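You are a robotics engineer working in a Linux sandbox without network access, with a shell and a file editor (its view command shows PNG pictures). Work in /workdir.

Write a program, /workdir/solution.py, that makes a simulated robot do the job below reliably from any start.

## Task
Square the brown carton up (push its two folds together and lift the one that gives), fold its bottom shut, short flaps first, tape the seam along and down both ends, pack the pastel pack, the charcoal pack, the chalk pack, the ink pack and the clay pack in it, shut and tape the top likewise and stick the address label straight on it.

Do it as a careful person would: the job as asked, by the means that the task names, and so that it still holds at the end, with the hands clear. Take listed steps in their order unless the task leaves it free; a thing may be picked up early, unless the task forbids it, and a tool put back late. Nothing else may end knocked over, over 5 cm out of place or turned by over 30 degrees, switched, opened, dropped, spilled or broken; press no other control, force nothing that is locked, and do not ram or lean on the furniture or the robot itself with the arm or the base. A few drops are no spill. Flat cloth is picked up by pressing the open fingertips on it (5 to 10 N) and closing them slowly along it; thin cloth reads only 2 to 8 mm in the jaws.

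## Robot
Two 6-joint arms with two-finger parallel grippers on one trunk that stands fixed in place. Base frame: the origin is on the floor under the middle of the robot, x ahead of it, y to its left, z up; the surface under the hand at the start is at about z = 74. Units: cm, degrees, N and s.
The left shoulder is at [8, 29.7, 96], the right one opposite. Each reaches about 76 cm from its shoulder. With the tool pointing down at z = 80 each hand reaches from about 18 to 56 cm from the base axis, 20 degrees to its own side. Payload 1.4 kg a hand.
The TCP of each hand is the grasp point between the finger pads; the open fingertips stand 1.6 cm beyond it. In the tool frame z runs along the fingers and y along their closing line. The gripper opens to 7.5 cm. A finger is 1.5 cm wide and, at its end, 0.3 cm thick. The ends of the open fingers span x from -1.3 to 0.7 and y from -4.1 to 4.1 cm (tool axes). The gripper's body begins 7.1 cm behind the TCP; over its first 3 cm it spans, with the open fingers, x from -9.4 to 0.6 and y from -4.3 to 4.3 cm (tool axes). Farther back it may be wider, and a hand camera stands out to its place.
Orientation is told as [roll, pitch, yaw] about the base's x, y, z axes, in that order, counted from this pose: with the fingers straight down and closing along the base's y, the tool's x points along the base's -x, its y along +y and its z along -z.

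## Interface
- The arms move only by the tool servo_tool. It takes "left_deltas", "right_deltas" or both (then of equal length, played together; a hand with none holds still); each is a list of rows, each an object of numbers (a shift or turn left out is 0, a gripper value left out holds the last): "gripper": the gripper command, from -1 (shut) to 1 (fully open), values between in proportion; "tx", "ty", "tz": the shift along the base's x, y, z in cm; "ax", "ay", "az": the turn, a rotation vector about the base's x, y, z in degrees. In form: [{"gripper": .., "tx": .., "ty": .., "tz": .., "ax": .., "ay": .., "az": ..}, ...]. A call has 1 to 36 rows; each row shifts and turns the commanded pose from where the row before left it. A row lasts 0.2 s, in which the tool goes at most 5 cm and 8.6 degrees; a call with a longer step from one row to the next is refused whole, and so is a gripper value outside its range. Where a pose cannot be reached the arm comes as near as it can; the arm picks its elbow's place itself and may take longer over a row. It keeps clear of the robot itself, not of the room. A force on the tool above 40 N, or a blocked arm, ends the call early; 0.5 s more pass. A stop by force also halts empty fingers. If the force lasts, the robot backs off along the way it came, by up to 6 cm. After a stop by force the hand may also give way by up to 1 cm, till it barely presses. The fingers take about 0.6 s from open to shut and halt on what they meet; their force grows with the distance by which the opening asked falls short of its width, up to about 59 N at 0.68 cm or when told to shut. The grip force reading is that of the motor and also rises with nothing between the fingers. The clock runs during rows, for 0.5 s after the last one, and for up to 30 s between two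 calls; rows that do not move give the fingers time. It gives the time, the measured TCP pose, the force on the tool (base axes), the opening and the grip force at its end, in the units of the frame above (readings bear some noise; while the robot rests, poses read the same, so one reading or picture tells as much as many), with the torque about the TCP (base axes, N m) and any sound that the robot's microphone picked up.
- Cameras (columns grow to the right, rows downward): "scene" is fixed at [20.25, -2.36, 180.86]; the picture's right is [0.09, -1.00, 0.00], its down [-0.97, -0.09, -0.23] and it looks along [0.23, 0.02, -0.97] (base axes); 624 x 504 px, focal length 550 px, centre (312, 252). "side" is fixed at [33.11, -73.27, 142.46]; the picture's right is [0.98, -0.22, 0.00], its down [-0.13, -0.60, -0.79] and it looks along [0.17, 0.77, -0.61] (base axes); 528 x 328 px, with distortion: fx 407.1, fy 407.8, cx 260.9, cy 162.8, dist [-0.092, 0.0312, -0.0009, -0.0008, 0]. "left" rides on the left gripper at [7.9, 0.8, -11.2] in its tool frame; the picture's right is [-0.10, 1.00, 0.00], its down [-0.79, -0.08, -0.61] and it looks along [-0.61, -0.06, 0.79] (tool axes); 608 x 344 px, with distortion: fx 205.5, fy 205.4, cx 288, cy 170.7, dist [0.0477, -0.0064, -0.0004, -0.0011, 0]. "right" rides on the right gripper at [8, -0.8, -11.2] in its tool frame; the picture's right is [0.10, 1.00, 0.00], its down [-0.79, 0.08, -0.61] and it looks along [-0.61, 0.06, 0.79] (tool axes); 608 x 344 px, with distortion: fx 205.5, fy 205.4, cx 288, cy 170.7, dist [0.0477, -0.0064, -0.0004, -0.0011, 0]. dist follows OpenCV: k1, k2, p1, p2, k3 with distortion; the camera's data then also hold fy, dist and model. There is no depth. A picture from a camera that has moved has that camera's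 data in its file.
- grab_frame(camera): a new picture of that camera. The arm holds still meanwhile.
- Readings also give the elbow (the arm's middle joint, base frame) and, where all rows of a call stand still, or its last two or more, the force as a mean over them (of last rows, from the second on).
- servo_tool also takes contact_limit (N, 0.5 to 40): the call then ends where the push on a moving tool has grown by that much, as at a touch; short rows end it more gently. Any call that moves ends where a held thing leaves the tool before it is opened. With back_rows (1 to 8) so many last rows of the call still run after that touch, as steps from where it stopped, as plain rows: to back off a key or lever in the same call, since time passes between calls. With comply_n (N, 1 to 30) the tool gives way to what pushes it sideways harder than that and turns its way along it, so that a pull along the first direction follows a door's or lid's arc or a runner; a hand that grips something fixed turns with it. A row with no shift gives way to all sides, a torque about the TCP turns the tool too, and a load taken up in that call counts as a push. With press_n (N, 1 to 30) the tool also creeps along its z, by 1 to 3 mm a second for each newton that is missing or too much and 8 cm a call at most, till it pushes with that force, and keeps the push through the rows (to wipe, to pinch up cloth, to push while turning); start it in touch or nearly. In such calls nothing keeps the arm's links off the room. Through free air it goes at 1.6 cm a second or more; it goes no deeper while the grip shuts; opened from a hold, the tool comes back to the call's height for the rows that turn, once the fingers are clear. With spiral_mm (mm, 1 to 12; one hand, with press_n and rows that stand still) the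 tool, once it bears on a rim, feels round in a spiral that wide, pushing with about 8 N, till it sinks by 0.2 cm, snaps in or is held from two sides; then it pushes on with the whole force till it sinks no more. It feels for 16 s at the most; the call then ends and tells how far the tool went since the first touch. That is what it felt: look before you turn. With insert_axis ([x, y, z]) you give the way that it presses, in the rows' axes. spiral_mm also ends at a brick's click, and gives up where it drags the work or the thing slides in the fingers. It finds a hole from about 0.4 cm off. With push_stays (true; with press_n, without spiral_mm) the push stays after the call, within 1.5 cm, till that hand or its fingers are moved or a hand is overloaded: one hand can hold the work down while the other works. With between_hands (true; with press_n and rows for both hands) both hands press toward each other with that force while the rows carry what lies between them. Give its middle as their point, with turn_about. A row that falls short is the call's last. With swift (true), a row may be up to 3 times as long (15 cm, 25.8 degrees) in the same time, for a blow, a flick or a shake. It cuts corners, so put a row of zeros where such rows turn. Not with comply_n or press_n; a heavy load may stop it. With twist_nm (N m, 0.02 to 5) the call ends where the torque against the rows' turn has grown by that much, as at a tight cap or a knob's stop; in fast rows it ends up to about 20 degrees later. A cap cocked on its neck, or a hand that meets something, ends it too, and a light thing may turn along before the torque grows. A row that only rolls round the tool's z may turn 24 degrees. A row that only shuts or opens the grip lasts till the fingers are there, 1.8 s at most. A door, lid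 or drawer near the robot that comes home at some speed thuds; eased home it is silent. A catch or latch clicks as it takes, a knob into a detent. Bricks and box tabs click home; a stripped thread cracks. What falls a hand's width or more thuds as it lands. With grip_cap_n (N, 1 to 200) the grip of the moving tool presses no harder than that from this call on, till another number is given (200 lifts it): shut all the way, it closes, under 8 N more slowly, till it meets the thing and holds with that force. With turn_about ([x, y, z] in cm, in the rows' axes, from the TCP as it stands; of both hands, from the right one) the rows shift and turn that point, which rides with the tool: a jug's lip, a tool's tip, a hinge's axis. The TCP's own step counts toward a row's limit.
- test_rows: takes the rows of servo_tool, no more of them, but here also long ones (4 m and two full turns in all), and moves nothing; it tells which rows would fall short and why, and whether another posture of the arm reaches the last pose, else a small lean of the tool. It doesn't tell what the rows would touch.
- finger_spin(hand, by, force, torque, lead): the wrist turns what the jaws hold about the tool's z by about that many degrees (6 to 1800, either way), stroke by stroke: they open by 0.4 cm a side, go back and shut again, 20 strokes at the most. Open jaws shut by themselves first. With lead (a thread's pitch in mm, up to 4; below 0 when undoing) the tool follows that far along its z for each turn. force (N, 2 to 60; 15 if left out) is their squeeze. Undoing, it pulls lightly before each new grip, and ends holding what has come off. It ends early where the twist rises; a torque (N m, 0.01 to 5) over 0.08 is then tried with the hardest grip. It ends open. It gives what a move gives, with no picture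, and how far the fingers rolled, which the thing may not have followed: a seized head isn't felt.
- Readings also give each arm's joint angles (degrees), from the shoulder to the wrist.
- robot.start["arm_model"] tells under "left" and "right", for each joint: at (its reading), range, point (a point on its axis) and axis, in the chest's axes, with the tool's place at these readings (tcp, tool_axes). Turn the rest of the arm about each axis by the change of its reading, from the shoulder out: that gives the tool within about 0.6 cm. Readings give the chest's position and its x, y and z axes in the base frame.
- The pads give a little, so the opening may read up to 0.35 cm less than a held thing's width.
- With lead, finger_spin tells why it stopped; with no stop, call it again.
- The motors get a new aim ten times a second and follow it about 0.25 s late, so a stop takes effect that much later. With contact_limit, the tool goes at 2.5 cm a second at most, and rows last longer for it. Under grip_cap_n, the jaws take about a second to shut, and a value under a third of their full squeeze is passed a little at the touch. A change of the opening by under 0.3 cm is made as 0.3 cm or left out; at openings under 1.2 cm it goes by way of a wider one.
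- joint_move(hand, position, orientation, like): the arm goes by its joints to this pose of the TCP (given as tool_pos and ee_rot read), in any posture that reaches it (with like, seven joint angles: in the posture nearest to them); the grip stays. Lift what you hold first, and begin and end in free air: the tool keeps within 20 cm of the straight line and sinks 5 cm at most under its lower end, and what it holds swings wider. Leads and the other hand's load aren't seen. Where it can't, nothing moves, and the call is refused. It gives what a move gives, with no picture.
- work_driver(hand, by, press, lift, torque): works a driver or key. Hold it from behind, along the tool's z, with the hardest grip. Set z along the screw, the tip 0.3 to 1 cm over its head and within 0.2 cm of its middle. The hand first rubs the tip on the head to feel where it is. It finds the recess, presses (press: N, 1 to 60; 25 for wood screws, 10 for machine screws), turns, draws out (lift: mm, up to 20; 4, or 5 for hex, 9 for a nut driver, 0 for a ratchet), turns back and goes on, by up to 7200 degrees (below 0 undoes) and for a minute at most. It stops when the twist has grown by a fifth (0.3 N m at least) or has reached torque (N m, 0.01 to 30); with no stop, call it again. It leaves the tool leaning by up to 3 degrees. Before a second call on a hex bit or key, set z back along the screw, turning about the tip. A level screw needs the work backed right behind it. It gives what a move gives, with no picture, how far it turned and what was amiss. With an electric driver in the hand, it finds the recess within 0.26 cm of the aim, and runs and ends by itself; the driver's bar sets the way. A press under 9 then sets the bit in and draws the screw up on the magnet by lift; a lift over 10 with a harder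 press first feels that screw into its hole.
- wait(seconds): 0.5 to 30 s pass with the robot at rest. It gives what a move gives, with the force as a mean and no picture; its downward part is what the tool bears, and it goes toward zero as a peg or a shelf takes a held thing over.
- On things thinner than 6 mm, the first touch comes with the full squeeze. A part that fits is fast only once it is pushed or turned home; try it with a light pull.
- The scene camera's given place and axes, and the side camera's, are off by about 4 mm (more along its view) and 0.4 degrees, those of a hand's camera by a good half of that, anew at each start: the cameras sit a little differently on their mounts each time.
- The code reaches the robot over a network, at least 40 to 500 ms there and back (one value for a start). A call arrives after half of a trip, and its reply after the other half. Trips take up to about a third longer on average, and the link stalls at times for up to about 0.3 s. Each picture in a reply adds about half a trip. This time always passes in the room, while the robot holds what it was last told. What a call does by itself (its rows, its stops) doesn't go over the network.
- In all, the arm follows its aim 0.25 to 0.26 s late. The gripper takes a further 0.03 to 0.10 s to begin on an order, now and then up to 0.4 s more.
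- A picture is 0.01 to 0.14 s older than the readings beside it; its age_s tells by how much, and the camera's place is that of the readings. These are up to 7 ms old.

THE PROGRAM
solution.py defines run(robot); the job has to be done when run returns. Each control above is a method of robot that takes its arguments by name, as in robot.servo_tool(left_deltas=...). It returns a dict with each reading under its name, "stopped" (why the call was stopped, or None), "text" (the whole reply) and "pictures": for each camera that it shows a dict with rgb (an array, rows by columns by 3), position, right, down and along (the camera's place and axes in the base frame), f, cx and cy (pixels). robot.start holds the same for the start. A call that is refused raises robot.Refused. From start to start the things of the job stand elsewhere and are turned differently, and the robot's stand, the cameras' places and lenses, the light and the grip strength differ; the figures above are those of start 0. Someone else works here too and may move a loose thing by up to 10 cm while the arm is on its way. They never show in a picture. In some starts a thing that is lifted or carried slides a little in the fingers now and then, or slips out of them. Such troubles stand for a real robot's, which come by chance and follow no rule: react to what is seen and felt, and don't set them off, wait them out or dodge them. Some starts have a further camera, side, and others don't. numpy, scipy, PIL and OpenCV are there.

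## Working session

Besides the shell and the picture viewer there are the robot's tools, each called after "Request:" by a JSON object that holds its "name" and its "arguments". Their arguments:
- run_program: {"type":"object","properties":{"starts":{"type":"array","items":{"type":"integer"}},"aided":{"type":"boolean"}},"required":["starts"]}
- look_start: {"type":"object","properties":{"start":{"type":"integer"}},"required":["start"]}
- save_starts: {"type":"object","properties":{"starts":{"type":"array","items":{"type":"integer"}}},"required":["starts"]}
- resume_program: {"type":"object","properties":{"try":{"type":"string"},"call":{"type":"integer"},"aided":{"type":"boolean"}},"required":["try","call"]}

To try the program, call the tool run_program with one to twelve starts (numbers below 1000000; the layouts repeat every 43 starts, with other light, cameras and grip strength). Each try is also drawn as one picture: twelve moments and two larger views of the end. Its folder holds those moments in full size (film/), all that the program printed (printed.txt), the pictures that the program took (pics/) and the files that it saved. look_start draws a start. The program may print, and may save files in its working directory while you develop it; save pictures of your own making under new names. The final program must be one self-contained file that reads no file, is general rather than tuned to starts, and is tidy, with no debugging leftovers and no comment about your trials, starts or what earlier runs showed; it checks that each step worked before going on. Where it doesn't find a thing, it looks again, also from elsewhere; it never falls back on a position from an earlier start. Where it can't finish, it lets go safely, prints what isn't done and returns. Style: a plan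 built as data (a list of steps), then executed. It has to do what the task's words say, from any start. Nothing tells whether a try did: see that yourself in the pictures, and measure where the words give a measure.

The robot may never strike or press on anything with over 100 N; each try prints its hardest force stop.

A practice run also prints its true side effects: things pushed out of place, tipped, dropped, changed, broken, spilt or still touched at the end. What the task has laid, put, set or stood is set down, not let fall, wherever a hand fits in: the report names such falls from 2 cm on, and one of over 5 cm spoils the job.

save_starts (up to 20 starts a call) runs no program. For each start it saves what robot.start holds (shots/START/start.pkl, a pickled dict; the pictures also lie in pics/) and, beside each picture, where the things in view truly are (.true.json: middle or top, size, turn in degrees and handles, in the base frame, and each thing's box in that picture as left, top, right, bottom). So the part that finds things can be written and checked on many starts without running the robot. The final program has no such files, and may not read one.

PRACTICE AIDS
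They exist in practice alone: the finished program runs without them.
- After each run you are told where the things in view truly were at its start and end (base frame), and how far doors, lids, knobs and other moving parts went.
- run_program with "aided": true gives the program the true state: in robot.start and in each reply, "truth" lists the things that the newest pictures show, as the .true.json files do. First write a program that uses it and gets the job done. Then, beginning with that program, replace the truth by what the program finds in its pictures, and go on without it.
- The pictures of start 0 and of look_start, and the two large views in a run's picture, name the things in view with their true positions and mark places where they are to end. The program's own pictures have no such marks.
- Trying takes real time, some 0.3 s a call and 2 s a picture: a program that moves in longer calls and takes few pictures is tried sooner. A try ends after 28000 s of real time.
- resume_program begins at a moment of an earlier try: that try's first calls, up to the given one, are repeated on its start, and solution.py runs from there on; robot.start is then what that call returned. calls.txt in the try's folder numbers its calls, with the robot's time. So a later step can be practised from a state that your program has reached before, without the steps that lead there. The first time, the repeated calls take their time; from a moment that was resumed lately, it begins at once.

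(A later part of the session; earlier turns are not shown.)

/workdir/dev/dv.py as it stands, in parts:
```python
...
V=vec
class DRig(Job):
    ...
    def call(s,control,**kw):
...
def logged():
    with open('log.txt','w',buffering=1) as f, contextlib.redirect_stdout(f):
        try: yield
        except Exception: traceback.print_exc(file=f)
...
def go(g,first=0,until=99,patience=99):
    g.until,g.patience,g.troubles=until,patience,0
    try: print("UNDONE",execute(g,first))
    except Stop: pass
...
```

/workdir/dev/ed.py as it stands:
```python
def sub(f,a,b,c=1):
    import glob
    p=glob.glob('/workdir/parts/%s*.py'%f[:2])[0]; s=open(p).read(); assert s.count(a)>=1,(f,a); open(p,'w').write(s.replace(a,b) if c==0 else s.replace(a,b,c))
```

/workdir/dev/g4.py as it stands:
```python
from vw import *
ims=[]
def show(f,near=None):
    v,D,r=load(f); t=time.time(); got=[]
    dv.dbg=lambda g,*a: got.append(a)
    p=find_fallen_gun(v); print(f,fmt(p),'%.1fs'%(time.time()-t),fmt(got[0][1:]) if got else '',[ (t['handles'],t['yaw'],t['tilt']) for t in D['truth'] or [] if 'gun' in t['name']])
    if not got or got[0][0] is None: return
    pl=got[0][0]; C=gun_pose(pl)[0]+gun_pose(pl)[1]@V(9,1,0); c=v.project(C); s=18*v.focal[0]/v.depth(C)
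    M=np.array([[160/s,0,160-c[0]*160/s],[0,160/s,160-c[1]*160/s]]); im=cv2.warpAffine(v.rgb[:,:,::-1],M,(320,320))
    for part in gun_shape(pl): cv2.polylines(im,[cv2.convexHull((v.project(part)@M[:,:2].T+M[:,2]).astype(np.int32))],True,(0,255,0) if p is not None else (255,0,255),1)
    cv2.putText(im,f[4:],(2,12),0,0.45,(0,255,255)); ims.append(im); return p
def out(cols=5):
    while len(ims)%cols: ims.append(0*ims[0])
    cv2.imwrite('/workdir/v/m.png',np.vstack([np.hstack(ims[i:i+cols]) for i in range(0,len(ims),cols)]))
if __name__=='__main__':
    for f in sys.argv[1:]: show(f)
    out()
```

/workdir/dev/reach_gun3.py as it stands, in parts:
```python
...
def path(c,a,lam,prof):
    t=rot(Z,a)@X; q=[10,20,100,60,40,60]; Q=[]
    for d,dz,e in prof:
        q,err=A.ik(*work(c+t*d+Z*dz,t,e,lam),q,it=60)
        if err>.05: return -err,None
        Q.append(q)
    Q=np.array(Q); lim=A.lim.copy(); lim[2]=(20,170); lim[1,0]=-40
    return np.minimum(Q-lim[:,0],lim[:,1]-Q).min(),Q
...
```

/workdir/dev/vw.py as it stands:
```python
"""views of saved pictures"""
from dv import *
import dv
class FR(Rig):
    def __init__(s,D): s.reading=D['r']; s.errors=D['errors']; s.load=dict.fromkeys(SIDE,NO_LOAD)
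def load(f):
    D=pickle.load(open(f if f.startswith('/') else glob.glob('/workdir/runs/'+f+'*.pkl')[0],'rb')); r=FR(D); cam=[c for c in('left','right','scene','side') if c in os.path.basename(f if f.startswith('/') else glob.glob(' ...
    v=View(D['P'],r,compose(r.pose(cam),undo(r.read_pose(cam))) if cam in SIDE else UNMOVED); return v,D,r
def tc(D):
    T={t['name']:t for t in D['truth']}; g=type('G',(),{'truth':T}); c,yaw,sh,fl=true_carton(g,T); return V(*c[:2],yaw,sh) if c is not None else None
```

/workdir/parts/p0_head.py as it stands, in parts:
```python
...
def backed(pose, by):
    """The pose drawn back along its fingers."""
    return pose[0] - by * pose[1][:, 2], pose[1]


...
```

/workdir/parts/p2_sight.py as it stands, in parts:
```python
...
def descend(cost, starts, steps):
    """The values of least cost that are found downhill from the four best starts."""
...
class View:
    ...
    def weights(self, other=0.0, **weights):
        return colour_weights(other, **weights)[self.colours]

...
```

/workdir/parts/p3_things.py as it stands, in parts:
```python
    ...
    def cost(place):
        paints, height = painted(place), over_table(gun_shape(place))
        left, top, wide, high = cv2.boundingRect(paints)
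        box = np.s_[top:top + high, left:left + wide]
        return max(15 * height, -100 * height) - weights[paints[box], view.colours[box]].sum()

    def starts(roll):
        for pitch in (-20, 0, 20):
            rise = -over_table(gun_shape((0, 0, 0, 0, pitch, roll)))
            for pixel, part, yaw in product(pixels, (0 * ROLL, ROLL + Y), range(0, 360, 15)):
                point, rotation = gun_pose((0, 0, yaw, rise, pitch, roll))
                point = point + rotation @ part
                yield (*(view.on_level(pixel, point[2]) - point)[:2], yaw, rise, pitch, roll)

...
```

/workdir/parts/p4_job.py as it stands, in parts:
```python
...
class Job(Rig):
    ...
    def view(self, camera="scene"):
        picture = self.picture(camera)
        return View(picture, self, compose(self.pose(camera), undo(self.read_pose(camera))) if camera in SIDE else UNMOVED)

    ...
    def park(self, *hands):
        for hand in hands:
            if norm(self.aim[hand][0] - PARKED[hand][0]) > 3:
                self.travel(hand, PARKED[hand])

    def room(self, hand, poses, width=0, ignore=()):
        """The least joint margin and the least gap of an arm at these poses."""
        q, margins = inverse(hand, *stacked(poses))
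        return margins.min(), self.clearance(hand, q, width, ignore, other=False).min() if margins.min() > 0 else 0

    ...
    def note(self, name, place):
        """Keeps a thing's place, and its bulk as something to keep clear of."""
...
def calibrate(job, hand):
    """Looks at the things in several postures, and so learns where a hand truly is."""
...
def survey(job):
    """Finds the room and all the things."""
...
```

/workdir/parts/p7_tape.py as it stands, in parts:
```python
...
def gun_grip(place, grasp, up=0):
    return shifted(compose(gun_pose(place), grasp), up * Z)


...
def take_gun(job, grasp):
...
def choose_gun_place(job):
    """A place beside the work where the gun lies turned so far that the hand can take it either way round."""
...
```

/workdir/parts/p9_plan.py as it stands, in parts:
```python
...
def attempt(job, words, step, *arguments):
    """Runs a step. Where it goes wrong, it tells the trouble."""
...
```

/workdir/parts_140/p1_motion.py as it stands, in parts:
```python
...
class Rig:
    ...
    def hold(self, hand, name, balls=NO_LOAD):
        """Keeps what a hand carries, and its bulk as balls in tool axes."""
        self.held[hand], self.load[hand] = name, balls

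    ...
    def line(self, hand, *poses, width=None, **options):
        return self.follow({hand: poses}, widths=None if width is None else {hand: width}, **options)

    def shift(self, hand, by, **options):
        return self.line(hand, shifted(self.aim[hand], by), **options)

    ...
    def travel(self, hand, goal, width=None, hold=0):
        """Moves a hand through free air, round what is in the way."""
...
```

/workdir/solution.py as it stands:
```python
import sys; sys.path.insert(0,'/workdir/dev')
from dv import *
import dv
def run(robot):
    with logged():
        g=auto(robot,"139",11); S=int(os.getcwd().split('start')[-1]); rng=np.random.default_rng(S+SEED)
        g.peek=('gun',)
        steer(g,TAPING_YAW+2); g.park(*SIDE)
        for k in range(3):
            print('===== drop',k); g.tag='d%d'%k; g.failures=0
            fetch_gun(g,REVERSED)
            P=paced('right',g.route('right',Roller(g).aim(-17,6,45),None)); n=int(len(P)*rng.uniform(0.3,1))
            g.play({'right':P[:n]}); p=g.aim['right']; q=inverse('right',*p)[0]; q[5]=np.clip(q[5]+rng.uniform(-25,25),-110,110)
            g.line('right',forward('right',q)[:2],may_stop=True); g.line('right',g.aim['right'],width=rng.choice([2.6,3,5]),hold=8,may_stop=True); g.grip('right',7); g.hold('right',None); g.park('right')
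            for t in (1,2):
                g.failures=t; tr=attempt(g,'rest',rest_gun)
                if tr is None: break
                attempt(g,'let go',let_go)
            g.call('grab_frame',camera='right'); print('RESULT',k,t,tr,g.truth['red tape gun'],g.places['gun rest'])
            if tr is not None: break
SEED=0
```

View /workdir/v/m.png

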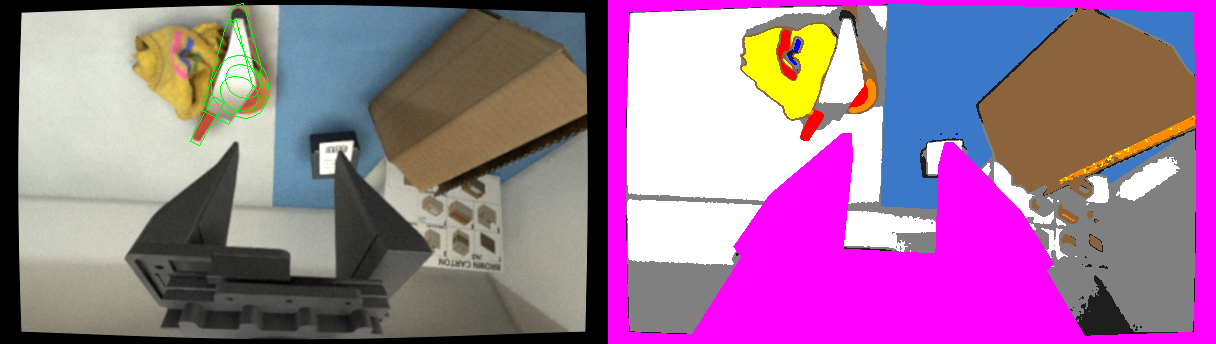

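```bash
cd /workdir/dev; cat > e.py <<'EOF'
from ed import sub
sub('p3','''    def cost(place):
        paints, height''','''    def cost(place, worst=-2):
        paints, height''')
sub('p3','''- weights[paints[box], view.colours[box]].sum()''','''- np.maximum(weights, worst)[paints[box], view.colours[box]].sum()''')
sub('p3','''[descend(cost, starts(roll), steps) for''','''[descend(cost, [descend(partial(cost, worst=-0.2), starts(roll), steps)], steps) for''')
EOF
python3 e.py; OMP_NUM_THREADS=1 python3 g4.py 143_start77/p00{4,6} 142_start45/p0{04,10} 139_start73/p14{0,1} 138_start71/p05{2,3} 137_start7/p0{49,51}  145_start81/p004 141_start43/p01{4,6} | cut -c1-200
cat > drop.py <<'EOF'
import sys; sys.path.insert(0,'/workdir/dev')
from dv import *
import dv
def run(robot):
    with logged():
        g=DRig(robot); S=int(os.getcwd().split('start')[-1]); rng=np.random.default_rng(S+SEED)
        g.peek=('gun',)
        survey(g); calibrate(g,'right'); g.places['gun rest']=choose_gun_place(g)
        for k in range(1):
            print('===== drop',k); g.tag='d%d'%k; g.failures=0
            take_gun(g,PLAIN)
            # throw it over: hold it on edge, a hand's width up, and let go
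            best=max(((V(x,y,yaw,12,0,r)) for x in(36,42,48) for y in(-22,-28,-34) for yaw in range(0,360,20) for r in [(-1)**S*(85,97,110)[S%3]]),key=lambda p:min(8,*g.room('right',[gun_grip(p,PLAIN)],3))-max(0,g.front+3-on(p,ROLLER)[0])+rng.random())
            g.travel('right',gun_grip(best,PLAIN)); g.line('right',g.aim['right'],width=7.5,hold=3,may_stop=True); g.hold('right',None); g.line('right',backed(g.aim['right'],6),may_stop=True); g.shift('right',8*Z,may_stop=True); g.note('gun',best-V(0,0,0,8,0,0)); g.park('right')
            g.note('carton',V(*g.work,TAPING_YAW,90))
            for t in (1,2):
                g.failures=t; tr=attempt(g,'rest',rest_gun)
                if tr is None: break
                attempt(g,'let go',let_go)
            g.call('grab_frame',camera='right'); print('RESULT',k,t,tr,g.truth['red tape gun'],g.places['gun rest'])
            if tr is not None: break
SEED=0
EOF
cat > both.py <<'EOF'
import sys,os; sys.path.insert(0,'/workdir/dev')
import drop
from dv import *
def run(robot):
    S=int(os.getcwd().split('start')[-1])
    if S<80: return drop.run(robot)
    with logged():
        g=DRig(robot); go(g,0,until={100:7}.get(S,99),patience=4)
EOF
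cp both.py ../solution.py; grep -h "Could\|Not done" ../runs/140_start{86,94,97}/printed.txt
```

```text
143_start77/p004 None 3.2s [[1001.9, 2549.8, -799.9, -1413.1], [False, False, False, False]] []
143_start77/p006 [ 52.1 -47.9 146.4   1.3   4.2 183.5] 5.6s [[441.0, 1962.3, -1408.7, -8853.1], [False, False, True, False]] [([[53.1, -48.1, 77.5]], 147.0, 174)]
142_start45/p004 [ 54.  -40.4 154.7  -0.5  -2.  182.7] 2.1s [[-1459.4, 2270.2, -1245.3, -1780.3], [True, False, False, True]] []
142_start45/p010 None 2.6s [[1112.5, 3383.3, -3282.5, -4890.1], [False, False, False, False]] []
139_start73/p140 [ 61.9 -17.6 177.4   5.4   1.1 -88.6] 2.4s [[-3686.3, -3684.0, -2943.2, -2941.3], [True, True, True, True]] []
139_start73/p141 [ 62.  -19.4 174.2   9.7  14.6 267.6] 1.7s [[-2706.8, -1275.3, -2124.3, -2713.0], [True, False, True, True]] []
138_start71/p052 [ 75.2 -25.5 200.3   7.4  20.5 203.3] 2.0s [[-2725.2, 1027.3, -2615.2, -2763.2], [True, False, True, True]] []
138_start71/p053 [ 74.3 -25.8 202.2   7.6  21.1 204.2] 1.7s [[-1140.9, 206.9, 104.2, -1242.6], [True, False, False, True]] []
137_start7/p049 [ 50.9 -40.  168.5  -0.9  -4.6 180.7] 1.9s [[-4867.6, -56.4, -61.8, -4946.8], [True, False, False, True]] [([[51.4, -40.4, 76.1]], 169.0, 176)]
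137_start7/p051 [ 51.  -40.3 168.2  -0.7  -4.9 181.4] 2.4s [[291.2, 1709.3, -2739.7, -7555.7], [False, False, True, False]] [([[51.4, -40.6, 76.1]], 168.0, 176)]
145_start81/p004 [ 65.2 -30.8 153.8   0.5 -20.6 -81. ] 1.9s [[-2267.2, -2269.1, -1291.9, 854.1], [True, True, True, False]] []
141_start43/p014 [ 32.4 -47.9  52.9] 2.4s [[-4666.6, -4699.3, -494.2, -876.5], [True, True, False, False]] [([[32.4, -48.4, 76.9]], 53.0, 0)]
141_start43/p016 [ 84.9 -40.5 161.2   1.1 -22.5 -85.8] 1.8s [[-2415.8, -2399.5, -1712.0, -801.6], [True, True, True, False]] []
Could not check the bottom's tape: the tape does not cover the seam
Could not check the top's tape: the tape does not cover the seam
Could not check the top's tape: the tape does not cover the seam
Could not fold the bottom's far long flap: the fingers slid off the far flap
Could not tape the top: the tape does not run
Could not check the top's tape: the tape does not cover the right end
Could not check the top's tape: the tape does not cover the seam
Could not tape the bottom: the tape does not run
Could not check the bottom's tape: the tape does not cover the seam
Could not tape the bottom: the tape does not run
```

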